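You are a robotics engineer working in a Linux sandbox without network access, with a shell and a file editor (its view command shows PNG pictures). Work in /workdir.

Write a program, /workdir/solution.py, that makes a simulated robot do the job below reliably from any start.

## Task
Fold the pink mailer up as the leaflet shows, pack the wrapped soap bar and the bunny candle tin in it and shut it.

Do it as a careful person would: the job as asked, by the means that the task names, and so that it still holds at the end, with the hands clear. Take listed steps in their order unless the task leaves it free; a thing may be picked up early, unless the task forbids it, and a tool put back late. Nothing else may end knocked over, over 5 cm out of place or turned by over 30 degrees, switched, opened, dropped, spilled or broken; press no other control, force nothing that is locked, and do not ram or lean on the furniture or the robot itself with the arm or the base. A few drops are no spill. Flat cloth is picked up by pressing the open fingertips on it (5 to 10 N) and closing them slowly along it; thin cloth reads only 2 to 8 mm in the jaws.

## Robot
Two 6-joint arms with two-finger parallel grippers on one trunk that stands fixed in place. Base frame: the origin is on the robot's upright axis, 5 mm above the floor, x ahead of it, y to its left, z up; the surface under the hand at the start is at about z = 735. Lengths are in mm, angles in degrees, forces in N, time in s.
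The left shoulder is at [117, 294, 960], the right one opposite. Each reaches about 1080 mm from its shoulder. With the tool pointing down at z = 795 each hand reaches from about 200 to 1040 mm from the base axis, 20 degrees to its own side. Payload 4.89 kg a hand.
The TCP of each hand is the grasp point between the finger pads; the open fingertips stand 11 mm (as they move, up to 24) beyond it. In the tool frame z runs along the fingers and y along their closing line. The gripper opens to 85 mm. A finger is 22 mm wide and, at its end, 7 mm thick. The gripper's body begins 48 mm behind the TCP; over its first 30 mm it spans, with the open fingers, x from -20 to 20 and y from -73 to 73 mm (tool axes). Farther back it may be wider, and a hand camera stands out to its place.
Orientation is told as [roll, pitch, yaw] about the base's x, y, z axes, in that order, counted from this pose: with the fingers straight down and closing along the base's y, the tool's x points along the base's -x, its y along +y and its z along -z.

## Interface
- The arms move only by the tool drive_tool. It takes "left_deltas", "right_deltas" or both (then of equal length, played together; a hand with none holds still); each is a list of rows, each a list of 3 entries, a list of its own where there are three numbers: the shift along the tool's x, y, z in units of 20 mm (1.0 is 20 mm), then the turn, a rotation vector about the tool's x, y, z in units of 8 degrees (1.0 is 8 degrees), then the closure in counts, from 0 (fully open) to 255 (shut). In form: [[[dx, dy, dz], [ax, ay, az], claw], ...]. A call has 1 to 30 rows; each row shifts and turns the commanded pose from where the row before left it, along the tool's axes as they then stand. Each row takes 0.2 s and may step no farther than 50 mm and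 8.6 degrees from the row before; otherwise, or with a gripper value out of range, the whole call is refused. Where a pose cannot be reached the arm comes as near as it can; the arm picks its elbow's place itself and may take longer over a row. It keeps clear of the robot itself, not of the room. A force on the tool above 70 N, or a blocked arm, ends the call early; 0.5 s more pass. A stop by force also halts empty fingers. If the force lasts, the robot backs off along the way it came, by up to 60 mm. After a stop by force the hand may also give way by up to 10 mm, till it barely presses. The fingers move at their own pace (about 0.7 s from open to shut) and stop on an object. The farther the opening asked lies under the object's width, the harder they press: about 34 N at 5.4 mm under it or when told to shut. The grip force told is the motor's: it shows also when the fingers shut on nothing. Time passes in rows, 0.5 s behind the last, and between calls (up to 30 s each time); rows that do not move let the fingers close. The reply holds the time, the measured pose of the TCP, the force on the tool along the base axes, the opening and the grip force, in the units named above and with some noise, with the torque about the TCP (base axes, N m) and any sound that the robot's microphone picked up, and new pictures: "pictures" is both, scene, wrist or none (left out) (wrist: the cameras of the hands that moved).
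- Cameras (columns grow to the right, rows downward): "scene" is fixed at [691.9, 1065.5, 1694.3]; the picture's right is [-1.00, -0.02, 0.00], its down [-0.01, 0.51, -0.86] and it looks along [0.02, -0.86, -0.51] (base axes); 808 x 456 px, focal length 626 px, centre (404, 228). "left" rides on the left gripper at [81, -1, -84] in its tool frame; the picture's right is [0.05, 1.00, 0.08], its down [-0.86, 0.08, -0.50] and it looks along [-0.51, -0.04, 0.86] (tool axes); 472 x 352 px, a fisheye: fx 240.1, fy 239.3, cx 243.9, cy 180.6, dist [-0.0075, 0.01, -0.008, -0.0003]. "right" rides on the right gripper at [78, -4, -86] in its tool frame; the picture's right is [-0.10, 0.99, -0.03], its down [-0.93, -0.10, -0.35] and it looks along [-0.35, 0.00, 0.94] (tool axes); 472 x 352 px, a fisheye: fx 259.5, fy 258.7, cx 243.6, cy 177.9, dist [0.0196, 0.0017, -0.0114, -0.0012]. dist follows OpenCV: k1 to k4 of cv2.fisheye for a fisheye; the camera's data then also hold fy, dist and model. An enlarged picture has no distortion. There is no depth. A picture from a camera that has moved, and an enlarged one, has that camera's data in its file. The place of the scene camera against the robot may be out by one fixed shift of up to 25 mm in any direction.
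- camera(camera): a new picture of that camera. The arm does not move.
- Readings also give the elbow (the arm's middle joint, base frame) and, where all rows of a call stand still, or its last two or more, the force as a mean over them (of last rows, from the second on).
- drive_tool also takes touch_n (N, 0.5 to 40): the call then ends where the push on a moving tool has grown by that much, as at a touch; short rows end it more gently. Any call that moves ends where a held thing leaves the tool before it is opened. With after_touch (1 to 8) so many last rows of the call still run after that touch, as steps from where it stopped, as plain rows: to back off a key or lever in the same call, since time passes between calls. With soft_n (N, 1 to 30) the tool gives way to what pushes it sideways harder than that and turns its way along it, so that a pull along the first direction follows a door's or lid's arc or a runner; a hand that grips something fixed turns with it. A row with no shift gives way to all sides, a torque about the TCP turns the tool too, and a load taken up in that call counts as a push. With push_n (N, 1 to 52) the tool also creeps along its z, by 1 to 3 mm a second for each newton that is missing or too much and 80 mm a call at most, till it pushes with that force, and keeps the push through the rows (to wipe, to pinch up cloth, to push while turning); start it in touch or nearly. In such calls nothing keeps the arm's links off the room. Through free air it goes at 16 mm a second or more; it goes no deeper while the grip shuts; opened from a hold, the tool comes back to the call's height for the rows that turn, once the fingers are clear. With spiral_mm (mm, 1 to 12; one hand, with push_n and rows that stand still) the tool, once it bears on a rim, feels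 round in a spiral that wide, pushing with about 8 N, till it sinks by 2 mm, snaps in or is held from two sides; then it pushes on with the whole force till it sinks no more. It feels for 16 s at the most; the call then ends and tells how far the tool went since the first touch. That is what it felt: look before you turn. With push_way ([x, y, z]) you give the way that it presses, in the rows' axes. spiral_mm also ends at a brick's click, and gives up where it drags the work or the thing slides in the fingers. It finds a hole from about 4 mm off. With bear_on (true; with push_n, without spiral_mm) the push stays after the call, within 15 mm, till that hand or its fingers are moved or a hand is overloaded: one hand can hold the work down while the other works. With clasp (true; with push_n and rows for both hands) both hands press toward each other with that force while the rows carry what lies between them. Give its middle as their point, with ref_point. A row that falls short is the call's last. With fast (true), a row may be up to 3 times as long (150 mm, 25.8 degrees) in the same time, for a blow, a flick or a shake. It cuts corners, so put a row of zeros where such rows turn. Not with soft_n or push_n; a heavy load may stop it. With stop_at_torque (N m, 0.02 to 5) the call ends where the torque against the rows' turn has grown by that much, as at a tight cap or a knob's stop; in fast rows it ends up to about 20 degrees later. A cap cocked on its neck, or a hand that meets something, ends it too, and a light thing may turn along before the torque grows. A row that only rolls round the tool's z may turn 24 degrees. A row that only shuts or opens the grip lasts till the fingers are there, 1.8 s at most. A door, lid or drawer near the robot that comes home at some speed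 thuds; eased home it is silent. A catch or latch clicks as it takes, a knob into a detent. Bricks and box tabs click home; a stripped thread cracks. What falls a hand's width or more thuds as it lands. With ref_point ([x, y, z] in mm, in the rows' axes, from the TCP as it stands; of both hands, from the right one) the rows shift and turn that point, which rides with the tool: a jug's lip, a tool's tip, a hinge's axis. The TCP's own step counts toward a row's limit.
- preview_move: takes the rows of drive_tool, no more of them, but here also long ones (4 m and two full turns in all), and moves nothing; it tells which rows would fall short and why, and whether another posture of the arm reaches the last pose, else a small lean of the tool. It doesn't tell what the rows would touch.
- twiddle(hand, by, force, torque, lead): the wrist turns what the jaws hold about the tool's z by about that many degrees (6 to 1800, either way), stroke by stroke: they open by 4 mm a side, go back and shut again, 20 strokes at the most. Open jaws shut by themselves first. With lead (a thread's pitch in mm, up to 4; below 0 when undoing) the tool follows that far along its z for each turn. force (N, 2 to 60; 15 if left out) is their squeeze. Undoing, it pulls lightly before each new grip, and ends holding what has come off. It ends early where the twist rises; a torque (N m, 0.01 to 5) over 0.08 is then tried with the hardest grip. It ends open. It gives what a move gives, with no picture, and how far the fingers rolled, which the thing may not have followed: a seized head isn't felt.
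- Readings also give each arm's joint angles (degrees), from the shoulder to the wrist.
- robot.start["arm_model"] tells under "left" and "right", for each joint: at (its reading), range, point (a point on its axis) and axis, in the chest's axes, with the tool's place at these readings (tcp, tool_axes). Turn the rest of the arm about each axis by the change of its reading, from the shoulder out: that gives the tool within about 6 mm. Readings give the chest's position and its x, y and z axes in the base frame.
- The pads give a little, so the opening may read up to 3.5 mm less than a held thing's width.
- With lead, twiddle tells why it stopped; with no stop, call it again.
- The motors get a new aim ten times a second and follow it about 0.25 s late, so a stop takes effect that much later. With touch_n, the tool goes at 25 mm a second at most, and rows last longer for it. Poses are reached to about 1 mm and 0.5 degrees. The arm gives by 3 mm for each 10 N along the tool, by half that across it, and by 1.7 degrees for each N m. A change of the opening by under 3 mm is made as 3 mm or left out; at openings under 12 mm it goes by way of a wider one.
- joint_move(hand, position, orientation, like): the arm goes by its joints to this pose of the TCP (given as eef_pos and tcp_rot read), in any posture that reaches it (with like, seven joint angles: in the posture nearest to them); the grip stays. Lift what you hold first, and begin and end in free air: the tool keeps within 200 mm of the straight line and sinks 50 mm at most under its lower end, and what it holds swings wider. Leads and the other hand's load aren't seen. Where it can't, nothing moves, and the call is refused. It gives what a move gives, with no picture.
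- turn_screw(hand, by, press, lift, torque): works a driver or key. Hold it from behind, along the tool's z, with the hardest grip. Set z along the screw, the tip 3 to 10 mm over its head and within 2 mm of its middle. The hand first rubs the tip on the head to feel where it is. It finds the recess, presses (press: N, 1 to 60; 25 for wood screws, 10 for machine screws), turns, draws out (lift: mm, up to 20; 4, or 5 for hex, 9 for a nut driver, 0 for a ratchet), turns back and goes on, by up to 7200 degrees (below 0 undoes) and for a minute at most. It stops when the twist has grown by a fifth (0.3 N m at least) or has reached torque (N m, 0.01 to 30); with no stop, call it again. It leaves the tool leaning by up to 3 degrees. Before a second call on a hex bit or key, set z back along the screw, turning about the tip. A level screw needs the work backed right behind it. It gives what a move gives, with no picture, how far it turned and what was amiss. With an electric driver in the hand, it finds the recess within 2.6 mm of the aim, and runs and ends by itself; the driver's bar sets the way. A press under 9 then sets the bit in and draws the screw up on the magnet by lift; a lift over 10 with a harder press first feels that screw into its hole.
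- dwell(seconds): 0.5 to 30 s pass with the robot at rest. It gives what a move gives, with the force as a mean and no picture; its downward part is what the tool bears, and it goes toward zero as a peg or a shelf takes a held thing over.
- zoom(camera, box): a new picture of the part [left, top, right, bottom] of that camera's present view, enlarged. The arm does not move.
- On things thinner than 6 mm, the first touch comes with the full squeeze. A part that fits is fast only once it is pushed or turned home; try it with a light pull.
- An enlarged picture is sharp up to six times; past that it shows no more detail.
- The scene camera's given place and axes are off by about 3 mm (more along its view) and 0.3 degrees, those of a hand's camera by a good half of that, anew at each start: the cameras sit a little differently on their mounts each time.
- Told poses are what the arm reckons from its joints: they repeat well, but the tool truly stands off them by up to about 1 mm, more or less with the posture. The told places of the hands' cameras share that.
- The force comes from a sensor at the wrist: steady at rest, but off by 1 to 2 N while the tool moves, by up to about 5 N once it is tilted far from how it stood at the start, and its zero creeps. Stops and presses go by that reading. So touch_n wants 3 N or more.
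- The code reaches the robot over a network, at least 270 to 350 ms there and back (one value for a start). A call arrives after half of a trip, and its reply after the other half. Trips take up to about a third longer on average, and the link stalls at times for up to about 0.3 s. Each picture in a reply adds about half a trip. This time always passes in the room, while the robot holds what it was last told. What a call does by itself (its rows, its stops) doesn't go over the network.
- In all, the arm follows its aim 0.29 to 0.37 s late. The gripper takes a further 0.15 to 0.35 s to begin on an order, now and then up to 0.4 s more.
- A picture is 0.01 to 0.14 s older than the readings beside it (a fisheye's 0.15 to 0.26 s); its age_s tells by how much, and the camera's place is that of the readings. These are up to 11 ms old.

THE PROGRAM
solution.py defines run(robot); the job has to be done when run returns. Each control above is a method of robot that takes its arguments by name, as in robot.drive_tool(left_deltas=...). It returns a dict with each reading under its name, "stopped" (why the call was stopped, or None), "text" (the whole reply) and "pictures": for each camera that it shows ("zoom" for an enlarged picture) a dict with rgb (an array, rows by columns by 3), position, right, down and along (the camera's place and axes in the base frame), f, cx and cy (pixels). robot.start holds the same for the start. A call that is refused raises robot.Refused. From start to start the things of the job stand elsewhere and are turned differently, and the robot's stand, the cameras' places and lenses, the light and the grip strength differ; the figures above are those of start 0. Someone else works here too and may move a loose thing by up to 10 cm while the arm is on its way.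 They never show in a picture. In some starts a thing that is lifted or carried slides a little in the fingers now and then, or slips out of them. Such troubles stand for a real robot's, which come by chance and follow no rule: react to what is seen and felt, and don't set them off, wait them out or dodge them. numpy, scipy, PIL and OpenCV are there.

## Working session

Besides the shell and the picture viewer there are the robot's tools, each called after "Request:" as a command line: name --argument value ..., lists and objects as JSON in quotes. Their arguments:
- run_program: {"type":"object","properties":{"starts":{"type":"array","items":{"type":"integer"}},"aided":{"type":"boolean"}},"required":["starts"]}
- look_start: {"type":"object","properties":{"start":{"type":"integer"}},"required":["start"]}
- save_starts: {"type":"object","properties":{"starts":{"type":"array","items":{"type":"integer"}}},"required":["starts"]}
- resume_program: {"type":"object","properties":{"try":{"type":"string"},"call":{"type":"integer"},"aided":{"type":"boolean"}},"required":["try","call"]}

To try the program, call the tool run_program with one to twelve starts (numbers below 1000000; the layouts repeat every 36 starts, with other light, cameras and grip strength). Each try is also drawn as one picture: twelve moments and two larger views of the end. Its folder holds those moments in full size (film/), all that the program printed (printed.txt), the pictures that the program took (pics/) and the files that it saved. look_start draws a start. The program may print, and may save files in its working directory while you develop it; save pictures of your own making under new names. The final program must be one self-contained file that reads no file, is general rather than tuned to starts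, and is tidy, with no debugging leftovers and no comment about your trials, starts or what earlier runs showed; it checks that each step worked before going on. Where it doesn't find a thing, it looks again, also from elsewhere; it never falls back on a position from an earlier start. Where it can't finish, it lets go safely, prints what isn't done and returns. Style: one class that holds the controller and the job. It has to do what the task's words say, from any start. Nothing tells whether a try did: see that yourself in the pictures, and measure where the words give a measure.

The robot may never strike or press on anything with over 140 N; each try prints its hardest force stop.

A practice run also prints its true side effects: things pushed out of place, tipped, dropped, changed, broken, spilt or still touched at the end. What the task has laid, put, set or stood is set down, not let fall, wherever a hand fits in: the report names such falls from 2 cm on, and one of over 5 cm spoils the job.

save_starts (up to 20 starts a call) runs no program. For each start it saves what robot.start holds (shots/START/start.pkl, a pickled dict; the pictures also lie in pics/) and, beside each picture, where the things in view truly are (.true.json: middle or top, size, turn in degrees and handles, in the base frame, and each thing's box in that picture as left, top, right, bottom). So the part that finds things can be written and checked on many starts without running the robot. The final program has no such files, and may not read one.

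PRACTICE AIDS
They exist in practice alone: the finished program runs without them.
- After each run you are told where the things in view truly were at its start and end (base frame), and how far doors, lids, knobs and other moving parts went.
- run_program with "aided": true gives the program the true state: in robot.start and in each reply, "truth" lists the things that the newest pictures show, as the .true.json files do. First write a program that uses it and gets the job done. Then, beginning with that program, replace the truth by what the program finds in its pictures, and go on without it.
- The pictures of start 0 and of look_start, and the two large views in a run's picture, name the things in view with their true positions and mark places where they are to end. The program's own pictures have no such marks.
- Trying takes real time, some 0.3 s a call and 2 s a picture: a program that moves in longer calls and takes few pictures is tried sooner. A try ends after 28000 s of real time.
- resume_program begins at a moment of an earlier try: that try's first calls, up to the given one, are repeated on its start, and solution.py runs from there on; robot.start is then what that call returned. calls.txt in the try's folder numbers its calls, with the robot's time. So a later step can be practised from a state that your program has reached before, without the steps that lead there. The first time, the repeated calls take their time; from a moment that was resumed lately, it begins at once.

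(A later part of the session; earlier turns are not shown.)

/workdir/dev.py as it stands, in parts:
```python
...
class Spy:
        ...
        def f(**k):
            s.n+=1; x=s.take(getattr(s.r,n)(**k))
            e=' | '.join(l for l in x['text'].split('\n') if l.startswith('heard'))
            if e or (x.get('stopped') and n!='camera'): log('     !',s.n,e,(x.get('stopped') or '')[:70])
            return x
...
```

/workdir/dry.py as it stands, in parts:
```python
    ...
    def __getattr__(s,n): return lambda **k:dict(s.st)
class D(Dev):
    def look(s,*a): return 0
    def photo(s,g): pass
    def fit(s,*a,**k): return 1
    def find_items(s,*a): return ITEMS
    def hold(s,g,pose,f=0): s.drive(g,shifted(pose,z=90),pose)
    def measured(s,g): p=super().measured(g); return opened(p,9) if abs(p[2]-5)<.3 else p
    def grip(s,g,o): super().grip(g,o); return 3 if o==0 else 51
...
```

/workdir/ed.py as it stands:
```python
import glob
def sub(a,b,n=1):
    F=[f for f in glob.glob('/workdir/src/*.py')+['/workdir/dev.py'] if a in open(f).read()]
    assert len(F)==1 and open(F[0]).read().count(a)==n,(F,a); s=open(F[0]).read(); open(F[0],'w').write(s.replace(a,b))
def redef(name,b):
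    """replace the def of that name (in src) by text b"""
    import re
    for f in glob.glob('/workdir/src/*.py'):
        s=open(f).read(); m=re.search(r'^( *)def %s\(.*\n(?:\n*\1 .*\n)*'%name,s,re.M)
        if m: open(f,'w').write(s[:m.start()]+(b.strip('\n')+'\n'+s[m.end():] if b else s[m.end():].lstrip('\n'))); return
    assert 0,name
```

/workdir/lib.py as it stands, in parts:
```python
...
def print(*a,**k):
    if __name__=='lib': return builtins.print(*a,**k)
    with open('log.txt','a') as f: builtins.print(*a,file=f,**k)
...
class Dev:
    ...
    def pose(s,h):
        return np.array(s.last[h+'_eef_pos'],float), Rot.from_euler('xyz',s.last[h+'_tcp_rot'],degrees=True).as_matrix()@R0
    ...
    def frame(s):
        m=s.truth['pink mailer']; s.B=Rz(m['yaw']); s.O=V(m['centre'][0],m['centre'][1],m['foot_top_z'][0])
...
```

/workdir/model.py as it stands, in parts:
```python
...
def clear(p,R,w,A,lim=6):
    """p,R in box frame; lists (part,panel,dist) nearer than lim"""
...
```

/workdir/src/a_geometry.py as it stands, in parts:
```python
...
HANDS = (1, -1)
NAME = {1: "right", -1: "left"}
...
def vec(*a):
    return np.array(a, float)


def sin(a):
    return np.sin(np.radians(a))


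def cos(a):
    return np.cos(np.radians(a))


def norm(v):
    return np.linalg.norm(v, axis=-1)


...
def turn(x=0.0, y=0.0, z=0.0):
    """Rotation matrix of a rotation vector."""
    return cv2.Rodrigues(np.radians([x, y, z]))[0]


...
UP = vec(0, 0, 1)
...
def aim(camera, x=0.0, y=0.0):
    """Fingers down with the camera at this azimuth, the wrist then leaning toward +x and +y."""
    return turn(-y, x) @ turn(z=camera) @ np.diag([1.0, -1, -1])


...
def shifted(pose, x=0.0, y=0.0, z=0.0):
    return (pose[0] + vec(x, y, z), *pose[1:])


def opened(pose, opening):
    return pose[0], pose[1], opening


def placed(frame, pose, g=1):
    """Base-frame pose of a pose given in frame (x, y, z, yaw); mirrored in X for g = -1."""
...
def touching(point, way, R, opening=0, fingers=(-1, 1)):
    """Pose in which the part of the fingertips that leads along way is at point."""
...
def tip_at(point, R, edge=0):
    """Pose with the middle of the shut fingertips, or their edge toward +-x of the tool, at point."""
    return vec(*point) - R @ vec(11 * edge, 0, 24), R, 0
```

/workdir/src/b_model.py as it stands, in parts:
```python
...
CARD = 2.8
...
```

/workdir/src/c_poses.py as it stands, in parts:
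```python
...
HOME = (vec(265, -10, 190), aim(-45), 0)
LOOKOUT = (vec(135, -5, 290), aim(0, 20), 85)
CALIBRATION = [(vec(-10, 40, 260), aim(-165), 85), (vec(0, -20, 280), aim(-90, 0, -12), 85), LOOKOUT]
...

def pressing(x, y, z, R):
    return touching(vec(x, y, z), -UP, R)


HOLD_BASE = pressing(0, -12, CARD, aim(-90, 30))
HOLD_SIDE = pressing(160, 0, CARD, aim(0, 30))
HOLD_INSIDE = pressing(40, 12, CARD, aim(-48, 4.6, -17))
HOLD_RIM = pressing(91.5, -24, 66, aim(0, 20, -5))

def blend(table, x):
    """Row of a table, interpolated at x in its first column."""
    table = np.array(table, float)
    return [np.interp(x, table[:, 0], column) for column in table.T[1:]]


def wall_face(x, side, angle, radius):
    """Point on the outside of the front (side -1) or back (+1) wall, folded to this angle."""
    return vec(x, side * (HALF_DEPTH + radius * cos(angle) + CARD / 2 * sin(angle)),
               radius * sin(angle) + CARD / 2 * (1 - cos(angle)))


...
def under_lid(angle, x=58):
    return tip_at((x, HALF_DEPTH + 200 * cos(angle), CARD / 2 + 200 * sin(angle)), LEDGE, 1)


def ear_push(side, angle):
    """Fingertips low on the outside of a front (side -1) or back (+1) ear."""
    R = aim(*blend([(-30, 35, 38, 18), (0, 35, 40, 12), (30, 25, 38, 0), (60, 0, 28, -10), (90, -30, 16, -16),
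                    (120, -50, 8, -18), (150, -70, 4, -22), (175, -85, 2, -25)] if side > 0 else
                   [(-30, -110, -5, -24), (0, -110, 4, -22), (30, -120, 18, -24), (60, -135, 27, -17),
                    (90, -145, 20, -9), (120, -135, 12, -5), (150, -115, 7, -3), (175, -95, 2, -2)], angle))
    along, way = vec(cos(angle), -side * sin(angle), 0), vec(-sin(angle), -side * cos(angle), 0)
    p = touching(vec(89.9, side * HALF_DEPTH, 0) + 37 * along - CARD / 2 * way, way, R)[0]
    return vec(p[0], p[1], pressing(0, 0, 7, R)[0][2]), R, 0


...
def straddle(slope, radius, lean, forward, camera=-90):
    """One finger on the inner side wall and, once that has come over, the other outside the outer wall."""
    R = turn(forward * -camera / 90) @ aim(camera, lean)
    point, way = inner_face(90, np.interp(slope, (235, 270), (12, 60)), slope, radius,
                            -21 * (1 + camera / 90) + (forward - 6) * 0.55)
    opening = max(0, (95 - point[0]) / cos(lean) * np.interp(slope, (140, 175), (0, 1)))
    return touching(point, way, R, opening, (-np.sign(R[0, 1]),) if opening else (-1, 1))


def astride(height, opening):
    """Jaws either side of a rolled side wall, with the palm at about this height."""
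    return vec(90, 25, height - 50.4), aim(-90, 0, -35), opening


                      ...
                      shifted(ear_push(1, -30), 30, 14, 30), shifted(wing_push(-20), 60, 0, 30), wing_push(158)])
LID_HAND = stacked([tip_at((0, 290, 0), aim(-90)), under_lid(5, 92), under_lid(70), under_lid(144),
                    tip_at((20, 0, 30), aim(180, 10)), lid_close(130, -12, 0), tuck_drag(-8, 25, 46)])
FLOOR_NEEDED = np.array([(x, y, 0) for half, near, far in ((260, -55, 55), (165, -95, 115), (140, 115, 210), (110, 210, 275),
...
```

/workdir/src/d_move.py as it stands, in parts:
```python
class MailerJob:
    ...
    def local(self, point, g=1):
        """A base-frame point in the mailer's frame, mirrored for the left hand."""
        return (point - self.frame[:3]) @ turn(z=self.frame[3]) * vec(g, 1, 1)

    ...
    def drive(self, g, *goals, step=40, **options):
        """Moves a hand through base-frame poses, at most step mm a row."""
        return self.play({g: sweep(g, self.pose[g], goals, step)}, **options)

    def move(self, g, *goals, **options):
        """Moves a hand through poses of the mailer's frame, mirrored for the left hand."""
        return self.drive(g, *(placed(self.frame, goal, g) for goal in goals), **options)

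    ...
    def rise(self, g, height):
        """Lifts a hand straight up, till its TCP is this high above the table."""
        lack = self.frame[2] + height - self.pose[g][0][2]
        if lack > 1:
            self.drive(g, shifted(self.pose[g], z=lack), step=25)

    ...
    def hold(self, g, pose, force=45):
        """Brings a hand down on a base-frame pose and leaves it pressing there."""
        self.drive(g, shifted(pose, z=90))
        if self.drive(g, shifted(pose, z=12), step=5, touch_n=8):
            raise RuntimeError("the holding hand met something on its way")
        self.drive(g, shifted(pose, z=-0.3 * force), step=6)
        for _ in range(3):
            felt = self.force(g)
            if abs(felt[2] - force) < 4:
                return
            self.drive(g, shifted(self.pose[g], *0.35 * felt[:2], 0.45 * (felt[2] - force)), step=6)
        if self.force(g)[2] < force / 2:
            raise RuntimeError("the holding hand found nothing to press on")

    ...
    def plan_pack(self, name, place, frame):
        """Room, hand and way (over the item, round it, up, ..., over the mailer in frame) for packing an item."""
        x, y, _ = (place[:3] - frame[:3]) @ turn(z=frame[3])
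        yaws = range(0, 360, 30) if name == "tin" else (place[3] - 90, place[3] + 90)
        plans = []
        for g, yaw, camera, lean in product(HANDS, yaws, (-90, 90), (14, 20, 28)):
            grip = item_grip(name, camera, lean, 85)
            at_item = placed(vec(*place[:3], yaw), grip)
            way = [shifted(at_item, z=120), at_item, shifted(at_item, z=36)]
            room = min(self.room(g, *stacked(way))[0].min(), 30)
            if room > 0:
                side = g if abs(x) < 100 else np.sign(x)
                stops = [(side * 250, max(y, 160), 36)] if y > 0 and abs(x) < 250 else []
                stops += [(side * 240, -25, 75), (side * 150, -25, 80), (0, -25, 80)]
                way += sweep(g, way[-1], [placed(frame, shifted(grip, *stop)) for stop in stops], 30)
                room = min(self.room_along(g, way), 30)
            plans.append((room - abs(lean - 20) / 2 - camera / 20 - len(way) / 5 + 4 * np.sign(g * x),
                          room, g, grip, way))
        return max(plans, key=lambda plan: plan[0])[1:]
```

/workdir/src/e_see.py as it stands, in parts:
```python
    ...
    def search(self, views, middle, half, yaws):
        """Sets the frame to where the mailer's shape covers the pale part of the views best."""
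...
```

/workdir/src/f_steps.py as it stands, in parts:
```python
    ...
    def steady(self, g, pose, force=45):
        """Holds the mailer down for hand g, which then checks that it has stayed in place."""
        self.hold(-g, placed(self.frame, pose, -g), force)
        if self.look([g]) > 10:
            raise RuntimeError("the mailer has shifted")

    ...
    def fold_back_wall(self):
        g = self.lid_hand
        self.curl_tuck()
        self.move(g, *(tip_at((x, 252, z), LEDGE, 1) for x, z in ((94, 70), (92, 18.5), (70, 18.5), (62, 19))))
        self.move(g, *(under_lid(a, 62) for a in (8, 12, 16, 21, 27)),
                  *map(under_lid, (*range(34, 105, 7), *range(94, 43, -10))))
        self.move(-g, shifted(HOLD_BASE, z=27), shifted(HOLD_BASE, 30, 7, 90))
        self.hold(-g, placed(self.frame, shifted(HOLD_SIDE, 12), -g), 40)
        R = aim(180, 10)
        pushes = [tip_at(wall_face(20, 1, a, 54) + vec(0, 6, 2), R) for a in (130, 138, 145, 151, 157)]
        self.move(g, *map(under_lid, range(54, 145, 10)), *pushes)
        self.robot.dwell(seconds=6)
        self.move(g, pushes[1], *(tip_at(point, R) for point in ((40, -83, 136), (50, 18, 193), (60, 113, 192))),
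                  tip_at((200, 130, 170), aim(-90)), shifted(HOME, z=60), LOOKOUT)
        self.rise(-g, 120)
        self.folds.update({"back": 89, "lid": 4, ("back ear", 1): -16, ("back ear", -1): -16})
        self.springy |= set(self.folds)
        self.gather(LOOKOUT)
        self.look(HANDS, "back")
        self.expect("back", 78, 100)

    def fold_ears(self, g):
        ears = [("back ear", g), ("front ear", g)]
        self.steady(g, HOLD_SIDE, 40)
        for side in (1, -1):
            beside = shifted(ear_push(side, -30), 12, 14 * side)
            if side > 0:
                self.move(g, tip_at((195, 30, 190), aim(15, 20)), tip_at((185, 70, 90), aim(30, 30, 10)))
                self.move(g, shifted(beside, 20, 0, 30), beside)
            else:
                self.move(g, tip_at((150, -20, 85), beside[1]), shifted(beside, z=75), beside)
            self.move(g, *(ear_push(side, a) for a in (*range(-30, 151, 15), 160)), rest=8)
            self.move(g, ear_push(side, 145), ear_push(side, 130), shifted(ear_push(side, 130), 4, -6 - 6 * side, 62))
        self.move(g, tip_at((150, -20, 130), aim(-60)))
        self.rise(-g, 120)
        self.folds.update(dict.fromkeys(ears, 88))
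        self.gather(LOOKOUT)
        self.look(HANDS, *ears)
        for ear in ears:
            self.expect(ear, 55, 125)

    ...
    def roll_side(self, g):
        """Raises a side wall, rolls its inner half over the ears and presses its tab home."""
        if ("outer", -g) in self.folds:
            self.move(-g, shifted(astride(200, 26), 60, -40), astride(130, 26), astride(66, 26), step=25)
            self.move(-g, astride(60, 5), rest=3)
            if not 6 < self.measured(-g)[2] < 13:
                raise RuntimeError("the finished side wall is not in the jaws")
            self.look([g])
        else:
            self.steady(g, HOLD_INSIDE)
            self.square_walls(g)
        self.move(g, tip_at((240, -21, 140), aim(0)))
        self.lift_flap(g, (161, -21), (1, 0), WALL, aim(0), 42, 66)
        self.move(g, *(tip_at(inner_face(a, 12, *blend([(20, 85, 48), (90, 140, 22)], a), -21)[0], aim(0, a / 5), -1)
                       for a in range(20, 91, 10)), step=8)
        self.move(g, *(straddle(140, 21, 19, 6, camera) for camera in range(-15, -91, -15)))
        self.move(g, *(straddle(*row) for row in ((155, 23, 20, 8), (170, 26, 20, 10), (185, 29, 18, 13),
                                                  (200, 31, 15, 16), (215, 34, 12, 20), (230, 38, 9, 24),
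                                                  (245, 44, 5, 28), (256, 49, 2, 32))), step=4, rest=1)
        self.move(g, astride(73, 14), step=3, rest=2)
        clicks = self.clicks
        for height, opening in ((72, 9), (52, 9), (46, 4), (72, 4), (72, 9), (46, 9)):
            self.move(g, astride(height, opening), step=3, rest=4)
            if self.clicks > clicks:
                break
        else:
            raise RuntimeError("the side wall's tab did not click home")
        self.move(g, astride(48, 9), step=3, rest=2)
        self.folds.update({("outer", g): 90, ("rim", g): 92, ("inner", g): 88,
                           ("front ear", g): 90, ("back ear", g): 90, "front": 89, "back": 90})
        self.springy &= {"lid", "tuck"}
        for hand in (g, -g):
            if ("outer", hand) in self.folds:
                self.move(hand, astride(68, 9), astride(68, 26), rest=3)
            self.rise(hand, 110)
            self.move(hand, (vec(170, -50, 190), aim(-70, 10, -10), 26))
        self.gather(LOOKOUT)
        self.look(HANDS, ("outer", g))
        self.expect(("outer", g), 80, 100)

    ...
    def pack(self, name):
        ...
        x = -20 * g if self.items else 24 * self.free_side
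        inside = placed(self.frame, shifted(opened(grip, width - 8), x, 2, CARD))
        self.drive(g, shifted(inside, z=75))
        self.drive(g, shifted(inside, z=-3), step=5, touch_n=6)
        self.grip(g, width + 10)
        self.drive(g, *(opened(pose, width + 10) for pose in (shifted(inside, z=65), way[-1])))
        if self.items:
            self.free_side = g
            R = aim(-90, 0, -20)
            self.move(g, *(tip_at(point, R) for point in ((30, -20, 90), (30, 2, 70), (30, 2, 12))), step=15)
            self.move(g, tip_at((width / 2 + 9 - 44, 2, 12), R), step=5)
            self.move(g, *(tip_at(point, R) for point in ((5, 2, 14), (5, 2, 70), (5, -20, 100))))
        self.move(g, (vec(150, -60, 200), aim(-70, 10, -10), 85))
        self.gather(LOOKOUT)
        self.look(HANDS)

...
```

View /workdir/v/a.png

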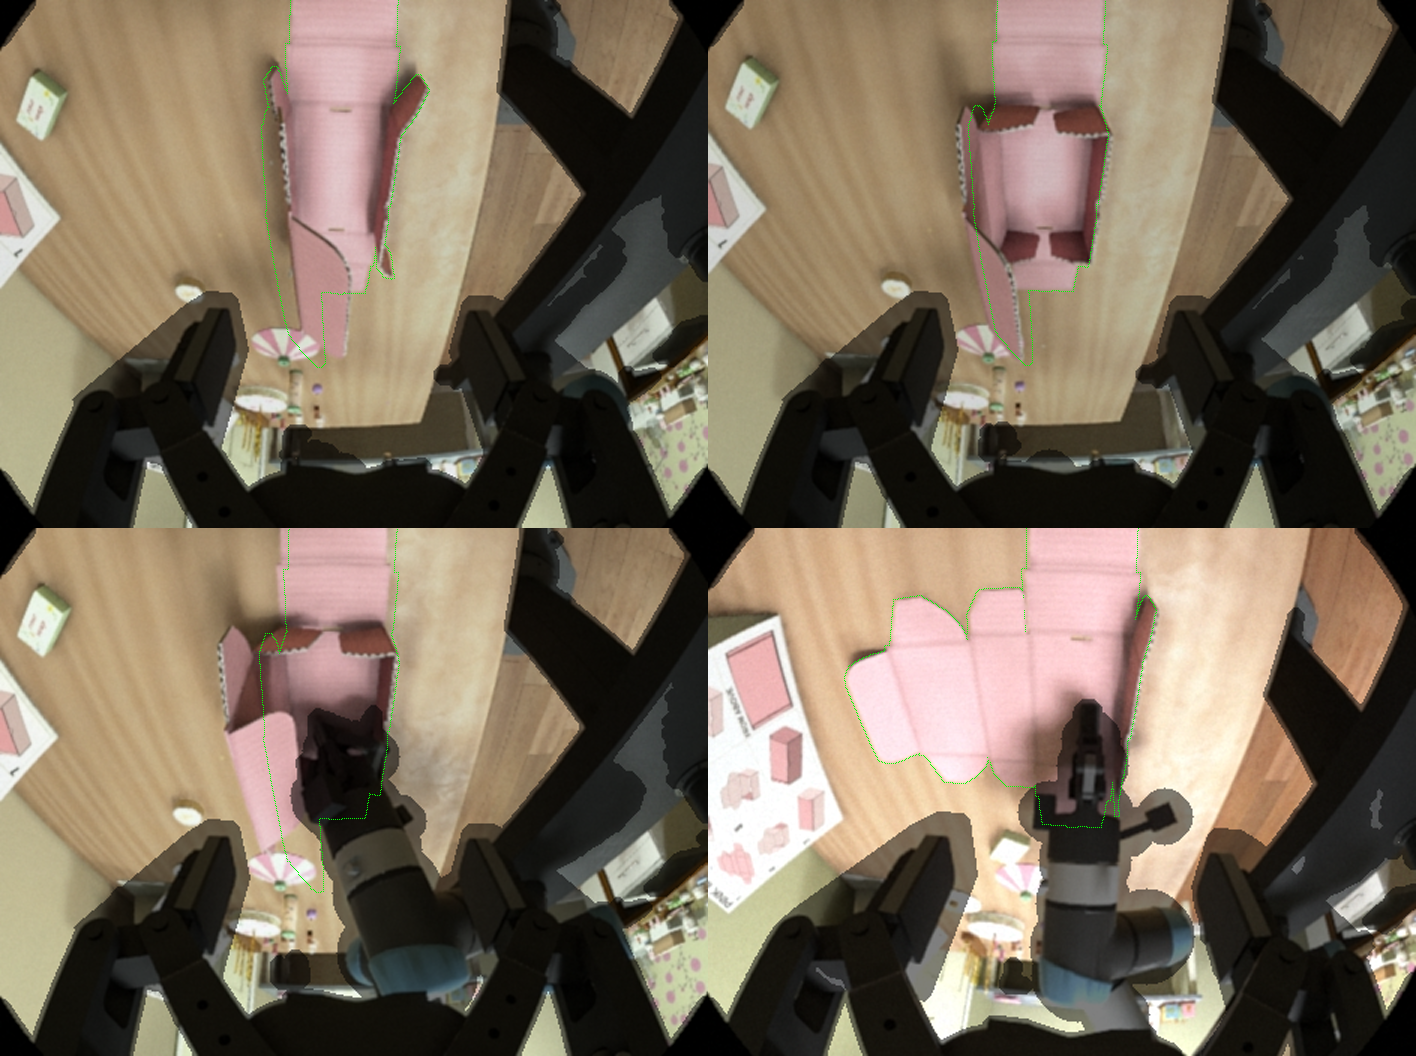

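```bash
cd /workdir && python3 - <<'E'
from ed import *
sub('''def pressing(x, y, z, R):
    return touching(vec(x, y, z), -UP, R)''','''def pressing(x, y, z, R, opening=0):
    return touching(vec(x, y, z), -UP, R, opening)''')
sub('pressing(0, -12, CARD, aim(-90, 30))','pressing(35, -8, CARD, aim(-90, 0, -12), 85)')
sub('pressing(160, 0, CARD, aim(0, 30))','pressing(170, 0, CARD, aim(0, 25), 74)')
sub('''        self.drive(g, shifted(pose, z=90))
        if self.drive(g, shifted(pose, z=12), step=5, touch_n=8):''','''        self.drive(g, backed(pose, 70))
        if self.drive(g, shifted(pose, z=12), step=5, touch_n=8):''')
sub('''def opened(''','''def backed(pose, distance):
    return (pose[0] - distance * pose[1][:, 2], *pose[1:])


def opened(''')
sub('''        self.move(-g, shifted(HOLD_BASE, z=27), shifted(HOLD_BASE, 30, 7, 90))
        self.hold(-g, placed(self.frame, shifted(HOLD_SIDE, 12), -g), 40)
        R = aim(180, 10)
        pushes = [tip_at(wall_face(20, 1, a, 54) + vec(0, 6, 2), R) for a in (130, 138, 145, 151, 157)]
        self.move(g, *map(under_lid, range(54, 145, 10)), *pushes)
        self.robot.dwell(seconds=6)
        self.move(g, pushes[1], *(tip_at(point, R) for point in ((40, -83, 136), (50, 18, 193), (60, 113, 192))),
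                  tip_at((200, 130, 170), aim(-90)), shifted(HOME, z=60), LOOKOUT)''','''        self.move(-g, backed(HOLD_BASE, 90), shifted(HOLD_SIDE, z=90))
        self.hold(-g, placed(self.frame, HOLD_SIDE, -g))
        self.move(g, *map(under_lid, range(54, 105, 10)))
        self.move(g, *map(back_push, (98, 105, 112)), step=15)
        self.move(g, *map(back_push, (120, 128)), step=15)
        self.move(g, *map(back_push, range(136, 161, 8)), step=15)
        self.robot.dwell(seconds=9)
        self.move(g, *map(back_push, (140, 128, 112, 98, 80)),
                  tip_at((60, 125, 190), aim(180, 20)), tip_at((200, 130, 170), aim(-90)), shifted(HOME, z=60), LOOKOUT)''')
sub('''def ear_push(''','''def back_push(angle):
    """Fingertips behind the raised lid; they slide down on to the back wall as it folds over."""
    radius, x, y = blend([(98, 155, 28, 24), (112, 110, 18, 20), (128, 53, 10, 8), (150, 53, 10, 0)], angle)
    return touching(wall_face(20, 1, angle, radius), vec(0, -sin(angle), cos(angle)), aim(180, x, y))


def ear_push(''')
sub('''under_lid(70), under_lid(144),
                    tip_at((20, 0, 30), aim(180, 10)),''','''under_lid(70), back_push(80),
                    back_push(160),''')
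sub("self.steady(g, HOLD_SIDE, 40)","self.steady(g, HOLD_SIDE)")
sub('''            self.steady(g, HOLD_INSIDE)''','''            self.move(-g, shifted(HOLD_INSIDE, 90, -90, 190), shifted(HOLD_INSIDE, 20, -65, 100))
            self.steady(g, HOLD_INSIDE)''')
s=open('dry.py').read()
s=s.replace("class D(Dev):","""import model
MN={'front':'fw','back':'bw','lid':'l','tuck':'tf'}
for g in HANDS: MN.update({(k,g):NAME[g][0]+v for k,v in {'front ear':'fe','back ear':'be','outer':'ow','rim':'wt','inner':'iw','wing':'lw'}.items()})
class D(Dev):
    def play(s,ways,*a,**k):
        fn=[f for f in traceback.extract_stack() if f.name not in('play','drive','move','travel','hold','rise','gather','grip','steady')][-1]
        if os.environ.get('C') and re.search(os.environ['C'],fn.name):
            B=turn(z=s.frame[3]); o={}
            A={MN[n]:v for n,v in s.folds.items()}
            if 'l' in A and A['l']<10: A['l']=8; A['tf']=38
            for g,w in ways.items():
                for i,(p,R,op) in enumerate(w):
                    for t in model.clear(s.local(p),B.T@R,op,A,4).split():
                        n,d=t.split(':'); n=NAME[g][0]+'.'+n; o[n]=min(o.get(n,(9,0)),(float(d),i))
            if o: print(fn.name,fn.lineno,len(w),' '.join('%s:%d@%d'%(n,*d) for n,d in o.items()))
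        return super().play(ways,*a,**k)""").replace("s.drive(g,shifted(pose,z=90),pose)","s.drive(g,backed(pose,70),pose)")
open('dry.py','w').write(s)
E
TRUTH=1 ./mk && C='.' python3 dry.py 4 | cut -c1-230
```

```text
fold_front_wall 977 4 l.pad/bw:0@3
lift_flap 960 7 r.fol/table:2@6
lift_flap 962 4 r.pad/fw:-1@2 r.fol/table:0@3 r.fol/fw:0@3
lift_flap 964 12 r.pad/fw:-1@0 r.fol/table:2@0 r.fol/fw:0@0
lift_flap 968 13 r.pad/fw:0@4 r.fol/table:3@4 r.fol/fw:0@4
carry 1006 1 r.pad/fw:-1@0 r.fol/fw:0@0
carry 1008 20 r.pad/fw:-1@0 r.fol/fw:-1@0
curl_tuck 1031 15 l.pad/base:0@14
lift_flap 960 4 r.fol/table:2@3
lift_flap 962 4 r.pad/tf:-1@2 r.fol/table:0@3 r.fol/tf:0@3
lift_flap 964 12 r.pad/tf:-1@3 r.fol/table:2@0 r.fol/tf:0@0
lift_flap 968 13 r.pad/tf:-1@4 r.fol/table:3@4 r.fol/tf:0@4
fold_back_wall 1043 30 r.pad/tf:-1@29 r.fol/tf:-1@29
fold_back_wall 1044 22 r.pad/tf:-1@0 r.fol/tf:-1@0
fold_back_wall 1047 3 l.pad/lwt:2@2 l.pad/liw:0@2
fold_ears 1064 8 l.pad/lwt:2@7 l.pad/liw:0@7
fold_ears 1072 26 r.fol/rbe:-1@1 r.pad/rbe:-1@3 r.link/fw:3@18 r.box/l:3@25
fold_ears 1073 6 r.box/tf:-1@5
fold_ears 1071 12 r.box/tf:-1@0
fold_ears 1072 23 r.pad/rfe:-1@1 r.fol/rfe:-1@3 r.link/rfe:1@22 r.body/tf:0@20 r.fol/fw:0@22 r.link/fw:0@22
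fold_ears 1073 6 r.fol/fw:1@0 r.fol/rfe:1@0 r.link/fw:2@0 r.link/rfe:2@0 r.body/tf:0@0 r.link/tf:2@5
fold_ears 1074 10 r.link/tf:0@2 r.body/tf:1@0
fold_ears 1064 8 r.pad/rwt:2@7 r.pad/riw:0@7
fold_ears 1072 26 l.fol/lbe:-1@1 l.pad/lbe:-1@3 l.link/fw:3@18 l.box/l:3@25
fold_ears 1073 6 l.box/tf:-1@5
fold_ears 1071 12 l.box/tf:-1@0
fold_ears 1072 23 l.pad/lfe:-1@1 l.fol/lfe:-1@3 l.link/lfe:1@22 l.body/tf:0@20 l.fol/fw:0@22 l.link/fw:0@22
fold_ears 1073 6 l.fol/fw:1@0 l.fol/lfe:1@0 l.link/fw:2@0 l.link/lfe:2@0 l.body/tf:0@0 l.link/tf:2@5
fold_ears 1074 10 l.link/tf:0@2 l.body/tf:1@0
roll_side 1107 4 l.body/tf:-1@1 l.box/tf:-1@1 l.pad/base:0@3 l.link/l:2@3 l.link/llw:3@3 l.box/l:2@3
square_walls 1091 10 r.pad/fw:-1@5 r.fol/fw:-1@5 r.fol/rfe:0@5
square_walls 1094 14 r.pad/l:-1@7 r.pad/tf:0@7 r.fol/l:-1@7 r.fol/tf:-1@7 r.fol/rlw:0@7
lift_flap 960 6 r.fol/table:2@5
lift_flap 962 4 r.pad/riw:-1@2 r.fol/table:0@3 r.fol/riw:0@3
lift_flap 964 12 r.pad/riw:-1@0 r.fol/table:2@0 r.fol/riw:0@0
lift_flap 968 13 r.pad/riw:-1@4 r.fol/table:2@4 r.fol/riw:0@4
roll_side 1111 20 r.box/tf:2@19
roll_side 1113 18 r.box/tf:0@0 r.link/tf:-1@17 r.body/tf:0@17
roll_side 1114 19 r.link/tf:-1@0 r.body/tf:0@0 r.pad/rbe:0@16 r.box/tf:1@10 r.pad/rfe:3@18
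roll_side 1117 10 r.pad/rfe:0@0 r.pad/rbe:0@0 r.pad/base:-1@7 r.pad/row:-1@7 r.body/rfe:0@9 r.fol/base:0@9 r.fol/row:0@9 r.pad/bw:2@9 r.fol/table:3@9
roll_side 1120 1 r.pad/base:-1@0 r.pad/bw:2@0 r.pad/rbe:1@0 r.pad/row:-1@0 r.fol/table:2@0 r.fol/base:0@0 r.fol/rbe:3@0 r.fol/row:0@0 r.link/rfe:3@0 r.body/rfe:0@0
roll_side 1125 8 r.pad/base:-1@0 r.pad/bw:2@1 r.pad/rbe:1@0 r.pad/row:-1@0 r.fol/table:-21@7 r.fol/base:-1@0 r.fol/rbe:3@4 r.fol/row:-1@0 r.link/rfe:3@0 r.link/rbe:3@2 r.body/rfe:0@0 r.body/rbe:0@6 r.body/fw:0@7
roll_side 1131 2 r.pad/base:-1@0 r.pad/bw:2@0 r.pad/rbe:3@0 r.pad/row:0@0 r.pad/riw:0@0 r.fol/table:-1@0 r.fol/base:-1@0 r.fol/row:1@0 r.fol/riw:1@0 r.link/row:1@0 r.link/rwt:1@0 r.link/riw:1@0 r.body/rfe:-1@0 r.body/row:0@0 r.bod
roll_side 1132 4 r.pad/bw:2@0 r.box/tf:0@2 r.pad/l:-1@3 r.pad/rlw:-1@3 r.fol/l:3@3 r.fol/rlw:3@3
roll_side 1132 4 l.link/l:-1@1 l.link/llw:-1@2 l.body/tf:-1@2 l.box/l:-1@0 l.box/tf:-1@1 l.link/tf:-1@3 l.fol/l:3@3
roll_side 1133 5 l.link/tf:-1@0 l.body/tf:1@0
roll_side 1100 22 r.pad/row:4@17 r.pad/rwt:2@17 r.pad/riw:2@17 r.pad/bw:2@19 r.pad/l:2@18 r.box/tf:0@18 r.body/row:0@21 r.body/rwt:0@21 r.body/riw:-1@21 r.pad/base:-1@21 r.fol/table:-3@21 r.fol/base:-1@21 r.link/row:3@21 r.link/rw
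roll_side 1101 1 r.pad/base:-1@0 r.pad/rbe:1@0 r.pad/row:0@0 r.pad/riw:0@0 r.fol/table:-9@0 r.fol/base:-1@0 r.fol/rbe:3@0 r.fol/row:0@0 r.fol/riw:0@0 r.link/rfe:3@0 r.link/rbe:3@0 r.link/row:0@0 r.link/rwt:0@0 r.link/riw:0@0 r.bod
lift_flap 960 6 l.fol/table:2@5
lift_flap 962 4 l.pad/liw:-1@2 l.fol/table:0@3 l.fol/liw:0@3
lift_flap 964 12 l.pad/liw:-1@0 l.fol/table:2@0 l.fol/liw:0@0
lift_flap 968 13 l.pad/liw:-1@4 l.fol/table:2@4 l.fol/liw:0@4
roll_side 1111 20 l.box/tf:0@19
roll_side 1113 18 l.box/tf:1@0 l.link/tf:-1@17 l.body/tf:0@17
roll_side 1114 19 l.link/tf:-1@1 l.body/tf:0@2 l.pad/lbe:0@16 l.box/tf:0@13 l.pad/lfe:3@18
roll_side 1117 10 l.pad/lfe:0@0 l.pad/lbe:0@0 l.pad/base:-1@7 l.pad/low:-1@7 l.body/lfe:0@9 l.pad/bw:2@9 l.fol/base:0@9 l.fol/low:0@9 l.fol/table:3@9
roll_side 1120 1 l.pad/base:-1@0 l.pad/bw:2@0 l.pad/lbe:1@0 l.pad/low:-1@0 l.fol/table:2@0 l.fol/base:0@0 l.fol/lbe:3@0 l.fol/low:0@0 l.link/lfe:3@0 l.body/lfe:0@0
roll_side 1125 8 l.pad/base:-1@0 l.pad/bw:2@0 l.pad/lbe:1@0 l.pad/low:-1@0 l.fol/table:-21@7 l.fol/base:-1@0 l.fol/lbe:3@0 l.fol/low:-1@0 l.link/lfe:3@0 l.link/lbe:3@1 l.body/lfe:0@0 l.body/lbe:0@6 l.body/fw:0@7
roll_side 1131 2 l.pad/base:-1@0 l.pad/bw:2@0 l.pad/lbe:3@0 l.pad/low:0@0 l.pad/liw:0@0 l.fol/table:-1@0 l.fol/base:-1@0 l.fol/low:1@0 l.fol/liw:1@0 l.link/low:1@0 l.link/lwt:1@0 l.link/liw:1@0 l.body/lfe:-1@0 l.body/low:0@0 l.bod
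roll_side 1132 4 l.pad/bw:2@0 l.box/tf:0@2 l.pad/l:-1@3 l.pad/llw:-1@3 l.fol/l:3@3 l.fol/llw:3@3
roll_side 1131 2 r.pad/base:-1@0 r.pad/bw:2@0 r.pad/rbe:3@0 r.pad/row:0@0 r.pad/riw:0@0 r.fol/table:-1@0 r.fol/base:-1@0 r.fol/row:1@0 r.fol/riw:1@0 r.link/row:1@0 r.link/rwt:1@0 r.link/riw:1@0 r.body/rfe:-1@0 r.body/row:0@0 r.bod
roll_side 1132 4 r.pad/bw:2@0 r.box/tf:0@2 r.pad/l:-1@3 r.pad/rlw:-1@3 r.fol/l:3@3 r.fol/rlw:3@3
pack 1163 1 r.box/tf:-1@0
pack 1164 16 r.box/tf:-1@4 r.body/tf:0@2 r.pad/base:1@15
pack 1165 1 r.fol/liw:3@0 r.link/lwt:2@0 r.link/liw:2@0
pack 1166 3 r.box/tf:0@0 r.body/tf:0@1
pack 1170 9 r.box/tf:0@5 r.body/tf:0@4
pack 1172 4 r.box/tf:-1@1 r.body/tf:0@2
pack 1163 1 l.box/tf:0@0
pack 1164 16 l.body/tf:-1@1 l.box/tf:-1@1 l.pad/base:-1@15 l.link/rwt:3@15 l.link/riw:3@15
pack 1165 1 l.pad/base:1@0 l.fol/rfe:3@0 l.fol/rwt:1@0 l.fol/riw:0@0 l.link/rfe:1@0 l.link/rwt:-1@0 l.link/riw:-1@0
pack 1166 3 l.box/tf:-1@1 l.body/tf:-1@1
fold_wing 1178 6 l.pad/lfe:3@5 l.pad/low:0@5 l.pad/lwt:0@5 l.pad/liw:2@5
fold_wing 1181 14 r.pad/rlw:-1@2 r.fol/rlw:-1@2 r.pad/l:1@13
fold_wing 1178 6 r.pad/rfe:3@5 r.pad/row:0@5 r.pad/rwt:0@5 r.pad/riw:2@5 r.fol/rlw:0@5
fold_wing 1181 14 l.pad/llw:-1@2 l.fol/llw:-1@2 l.pad/l:1@13
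fold_wing 1183 2 r.fol/rlw:-1@1
shut 1192 6 l.pad/lfe:3@5 l.pad/low:0@5 l.pad/lwt:0@5 l.pad/liw:2@5 l.fol/llw:0@5
shut 1195 38 r.pad/tf:-1@29 r.fol/tf:-1@37 r.pad/l:-1@29 r.fol/l:-1@31 r.body/tf:-1@34
shut 1199 4 r.fol/l:-1@1 r.fol/tf:-1@0 r.link/tf:-1@3 r.body/tf:-1@0
shut 1199 6 r.fol/l:-1@1 r.fol/tf:-1@4 r.link/tf:-1@3 r.body/tf:-1@1 r.link/l:0@4
shut 1199 5 r.fol/l:3@0 r.fol/tf:3@0 r.link/l:2@0 r.link/tf:-1@0 r.body/tf:-1@4
shut 1199 3 r.link/tf:-1@2 r.body/tf:0@0
shut 1199 2 r.link/tf:-1@1 r.body/tf:1@1
shut 1199 4 r.link/tf:-1@1 r.body/tf:-1@3
shut 1199 4 r.link/tf:-1@3 r.body/tf:-1@3
shut 1199 6 r.link/tf:-1@1 r.body/tf:-1@0
shut 1205 4 r.link/tf:-1@3 r.fol/tf:2@3
shut 1205 3 l.fol/llw:-1@0
4 t506 179 
```

```bash
cd /workdir && python3 - <<'E'
from ed import *
sub('''            self.move(g, ear_push(side, 145), ear_push(side, 130), shifted(ear_push(side, 130), 4, -6 - 6 * side, 62))
        self.move(g, tip_at((150, -20, 130), aim(-60)))''','''            self.move(g, *(ear_push(side, a) for a in (140, 120, 100)), shifted(ear_push(side, 100), 30, 0, 20))
        self.move(g, tip_at((160, -10, 130), aim(-90, 15)))''')
sub('''-21 * (1 + camera / 90) + (forward - 6) * 0.55)''','''-10 * (1 + camera / 90) + 1.4 * (forward - 22))''')
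sub('straddle(140, 21, 19, 6, camera)','straddle(140, 21, 19, 14, camera)')
sub('''((155, 23, 20, 8), (170, 26, 20, 10), (185, 29, 18, 13),
                                                  (200, 31, 15, 16), (215, 34, 12, 20), (230, 38, 9, 24),
                                                  (245, 44, 5, 28), (256, 49, 2, 32))''','''((155, 23, 20, 15), (170, 26, 20, 16), (185, 29, 18, 18),
                                                  (200, 31, 15, 20), (215, 34, 12, 23), (230, 38, 9, 26),
                                                  (245, 44, 5, 29), (256, 49, 2, 32))''')
sub('''                self.move(hand, astride(68, 9), astride(68, 26), rest=3)
            self.rise(hand, 110)
            self.move(hand, (vec(170, -50, 190), aim(-70, 10, -10), 26))''','''                self.move(hand, astride(68, 9), astride(68, 26), rest=3)
                self.move(hand, backed(astride(68, 26), 90), opened(IN_FRONT, 26))
            else:
                self.move(hand, *WAY_INSIDE[::-1])''')
sub('''shifted(astride(200, 26), 60, -40), astride(130, 26), astride(66, 26), step=25)''','''opened(IN_FRONT, 26), backed(astride(68, 26), 90), astride(68, 26), step=25)''')
sub('''shifted(HOLD_INSIDE, 90, -90, 190), shifted(HOLD_INSIDE, 20, -65, 100))''','''*WAY_INSIDE)''')
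sub('''pressing(40, 12, CARD, aim(-48, 4.6, -17))
HOLD_RIM = pressing(91.5, -24, 66, aim(0, 20, -5))''','''pressing(42, 10, CARD, aim(-55, 5, -19))
HOLD_RIM = pressing(91.5, -34, 66, aim(0, 20, -10))
IN_FRONT = (vec(140, -65, 200), aim(-65, 10, -12), 0)
WAY_INSIDE = [IN_FRONT, shifted(HOLD_INSIDE, 15, -60, 95), shifted(HOLD_INSIDE, 5, -28, 50), shifted(HOLD_INSIDE, 0, -6, 20)]''')
sub('''        self.drive(g, backed(pose, 70))
''','''        if norm(self.pose[g][0] - pose[0]) > 70:
            self.drive(g, backed(pose, 70))
''')
sub('LOOKOUT = (vec(135, -5, 290), aim(0, 20), 85)','LOOKOUT = (vec(135, -15, 280), aim(0, 8), 85)')
sub('(14, 20, 28)','(22, 28)'); sub('abs(lean - 20) / 2 - camera / 20','abs(lean - 28)'); sub('yaws, (-90, 90),','yaws, (-90,),')
sub("self.move(g, (vec(150, -60, 200), aim(-70, 10, -10), 85))","self.move(g, IN_FRONT)")
sub("R = aim(-90, 0, -20)\n","R = aim(-90, 0, -26)\n")
sub("((30, -20, 90), (30, 2, 70), (30, 2, 12))","((30, -35, 90), (30, 2, 12))")
sub("((5, 2, 14), (5, 2, 70), (5, -20, 100))","((5, 2, 14), (5, -40, 100))")
s=open('dry.py').read()
s=s.replace("s.drive(g,backed(pose,70),pose)","s.drive(g,*[backed(pose,70)]*int(norm(s.pose[g][0]-pose[0])>70),pose)")
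s=s.replace("n,d=t.split(':');","n,d=t.split(':')\n                        if not re.search(os.environ.get('P','.'),n): continue\n                        ").replace("                         n=NAME","                        n=NAME")
open('dry.py','w').write(s)
E
TRUTH=1 ./mk && P='(link|box|body|cam)/(fw|bw|l$|tf|.lw)|/.lw' C='ears|roll|pack|wing|square' python3 dry.py 4 | cut -c1-230;  python3 dry.py 1 5 6; TRUTH=1 ./mk 99 035_start5 4
```

```text
fold_ears 1075 26 r.link/fw:3@18 r.box/l:3@25
fold_ears 1076 8 r.link/fw:3@6
fold_ears 1075 23 r.body/tf:0@20 r.link/fw:0@22
fold_ears 1076 8 r.link/fw:2@0 r.body/tf:0@0
fold_ears 1075 26 l.link/fw:3@18 l.box/l:3@25
fold_ears 1076 8 l.link/fw:3@6
fold_ears 1075 23 l.body/tf:0@20 l.link/fw:0@22
fold_ears 1076 8 l.link/fw:2@0 l.body/tf:0@0
roll_side 1109 16 l.box/tf:-1@14
square_walls 1097 14 r.fol/rlw:0@7
roll_side 1114 20 r.box/tf:2@19
roll_side 1116 18 r.box/tf:1@0
roll_side 1128 8 r.body/fw:0@7
roll_side 1137 7 l.body/tf:1@0 l.box/tf:-1@1
roll_side 1114 20 l.box/tf:0@19
roll_side 1116 18 l.box/tf:1@0
roll_side 1117 21 l.box/tf:3@13
roll_side 1128 8 l.body/fw:0@7
pack 1167 1 r.box/tf:0@0
pack 1168 16 r.box/tf:0@1 r.link/fw:2@15
pack 1169 1 r.link/fw:2@0
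pack 1170 3 r.box/tf:-1@1
pack 1167 1 l.box/tf:0@0
pack 1168 16 l.box/tf:0@1 l.link/fw:0@15
pack 1169 1 l.link/fw:1@0
pack 1170 3 l.box/tf:0@1
fold_wing 1185 14 r.pad/rlw:-1@2 r.fol/rlw:-1@2
fold_wing 1185 14 l.pad/llw:-1@2 l.fol/llw:-1@2
fold_wing 1187 2 r.fol/rlw:3@0
4 t506 175 
1 t505 173 
5 t494 171 
6 t501 174 fold_ears:1074 ROOM-9; fold_ears:1075 ROOM-3; square_walls:1093 ROOM-7
resume 035_start5 call 49
```

Request:
resume_program --try "035_start5" --call 49 --aided true

```text
start 5: the program ran to its end; ended at 394 s after 92 calls; force stops 1, the hardest at 78 N; side effects: gift mailer is still touched; gift mailer right inner is still touched; gift mailer right roll is still touched; picture: runs/036_start5/film.png
truly, at the start (base frame, mm): pink mailer middle [613.0, -254.0, 746.0], turned -18.0 degrees; wrapped soap bar middle [658.0, 157.0, 756.0], turned 62.0 degrees; pink mailer inside top [614.0, -250.0, 748.0], turned -18.0 degrees; bunny candle tin middle [596.0, -501.0, 753.0], turned -140.0 degrees; pink mailer tuck flap middle [688.0, -24.0, 746.0], turned to -0.0 degrees (shut 90.0, open 0.0); pink mailer left lid wing middle [564.0, -65.0, 746.0], turned to 0.0 degrees (shut 90.0, open 0.0); striped carousel roof middle [634.0, 297.0, 768.0], turned -76.0 degrees; pink mailer lid middle [664.0, -98.0, 746.0], turned to -0.0 degrees (shut 90.0, open 0.0); pink mailer left front ear middle [480.0, -297.0, 746.0], turned to -0.0 degrees (shut 90.0, open 0.0); pink mailer left back ear middle [531.0, -142.0, 746.0], turned to 0.0 degrees (shut 90.0, open 0.0); pink mailer front wall middle [587.0, -333.0, 746.0], turned to 0.0 degrees (shut 90.0, open 0.0); pink mailer left wall top middle [461.0, -204.0, 746.0], turned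 to -0.0 degrees (shut 90.0, open 0.0); pink mailer left outer wall middle [494.0, -215.0, 746.0], turned to -0.0 degrees (shut 90.0, open 0.0); pink mailer left inner wall middle [429.0, -194.0, 746.0], turned to -0.0 degrees (shut 90.0, open 0.0); pink mailer right lid wing middle [764.0, -131.0, 746.0], turned to 0.0 degrees (shut 90.0, open 0.0); pink mailer back wall middle [639.0, -175.0, 746.0], turned to -0.0 degrees (shut 90.0, open 0.0)
truly, at the end (base frame, mm): pink mailer middle [544.0, -144.0, 746.0], turned -91.0 degrees; wrapped soap bar middle [658.0, 157.0, 756.0], turned 62.0 degrees; pink mailer inside top [548.0, -144.0, 748.0], turned -91.0 degrees; bunny candle tin middle [596.0, -501.0, 753.0], turned -140.0 degrees; pink mailer right wall top middle [541.0, -235.0, 809.0], turned to 96.3 degrees (shut 90.0, open 0.0); pink mailer right inner wall middle [542.0, -222.0, 780.0], turned to 65.3 degrees (shut 90.0, open 0.0); pink mailer right outer wall middle [541.0, -238.0, 778.0], turned to 89.1 degrees (shut 90.0, open 0.0); pink mailer right back ear middle [573.0, -235.0, 778.0], turned to 89.3 degrees (shut 90.0, open 0.0); pink mailer left back ear middle [577.0, -55.0, 778.0], turned to 89.8 degrees (shut 90.0, open 0.0); pink mailer right front ear middle [512.0, -234.0, 777.0], turned to 89.4 degrees (shut 90.0, open 0.0); pink mailer left front ear middle [516.0, -54.0, 777.0], turned to 91.3 degrees (shut 90.0, open 0.0); pink mailer back wall middle [597.0, -146.0, 778.0], turned to 85.6 degrees (shut 90.0, open 0.0); pink mailer front wall middle [491.0, -143.0, 778.0], turned to 88.8 degrees (shut 90.0, open 0.0); pink mailer right lid wing middle [600.0, -251.0, 859.0], turned to 0.1 degrees (shut 90.0, open 0.0); pink mailer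 left outer wall middle [547.0, -19.0, 746.0], turned to 0.1 degrees (shut 90.0, open 0.0); pink mailer lid middle [603.0, -146.0, 859.0], turned to 1.1 degrees (shut 90.0, open 0.0)
truly, parts that move: pink mailer tuck flap turns from 90 (shut) to 0 (open) degrees: -0 at the start, -0 to 72.4 on the way, 34.3 at the end; pink mailer left lid wing turns from 90 (shut) to 0 (open) degrees: 0 at the start, 0 to 0.2 on the way, 0.1 at the end; pink mailer lid turns from 90 (shut) to 0 (open) degrees: -0 at the start, -0 to 7.5 on the way, 1.1 at the end; pink mailer left front ear turns from 90 (shut) to 0 (open) degrees: -0 at the start, -29.7 to 161 on the way, 91.3 at the end; pink mailer left back ear turns from 90 (shut) to 0 (open) degrees: 0 at the start, -17.2 to 156.7 on the way, 89.8 at the end; pink mailer front wall turns from 90 (shut) to 0 (open) degrees: 0 at the start, 0 to 149.9 on the way, 88.8 at the end; pink mailer left wall top turns from 90 (shut) to 0 (open) degrees: -0 at the start, -0.8 to -0 on the way, -0.7 at the end; pink mailer left outer wall turns from 90 (shut) to 0 (open) degrees: -0 at the start, -0 to 0.8 on the way, 0.1 at the end
```

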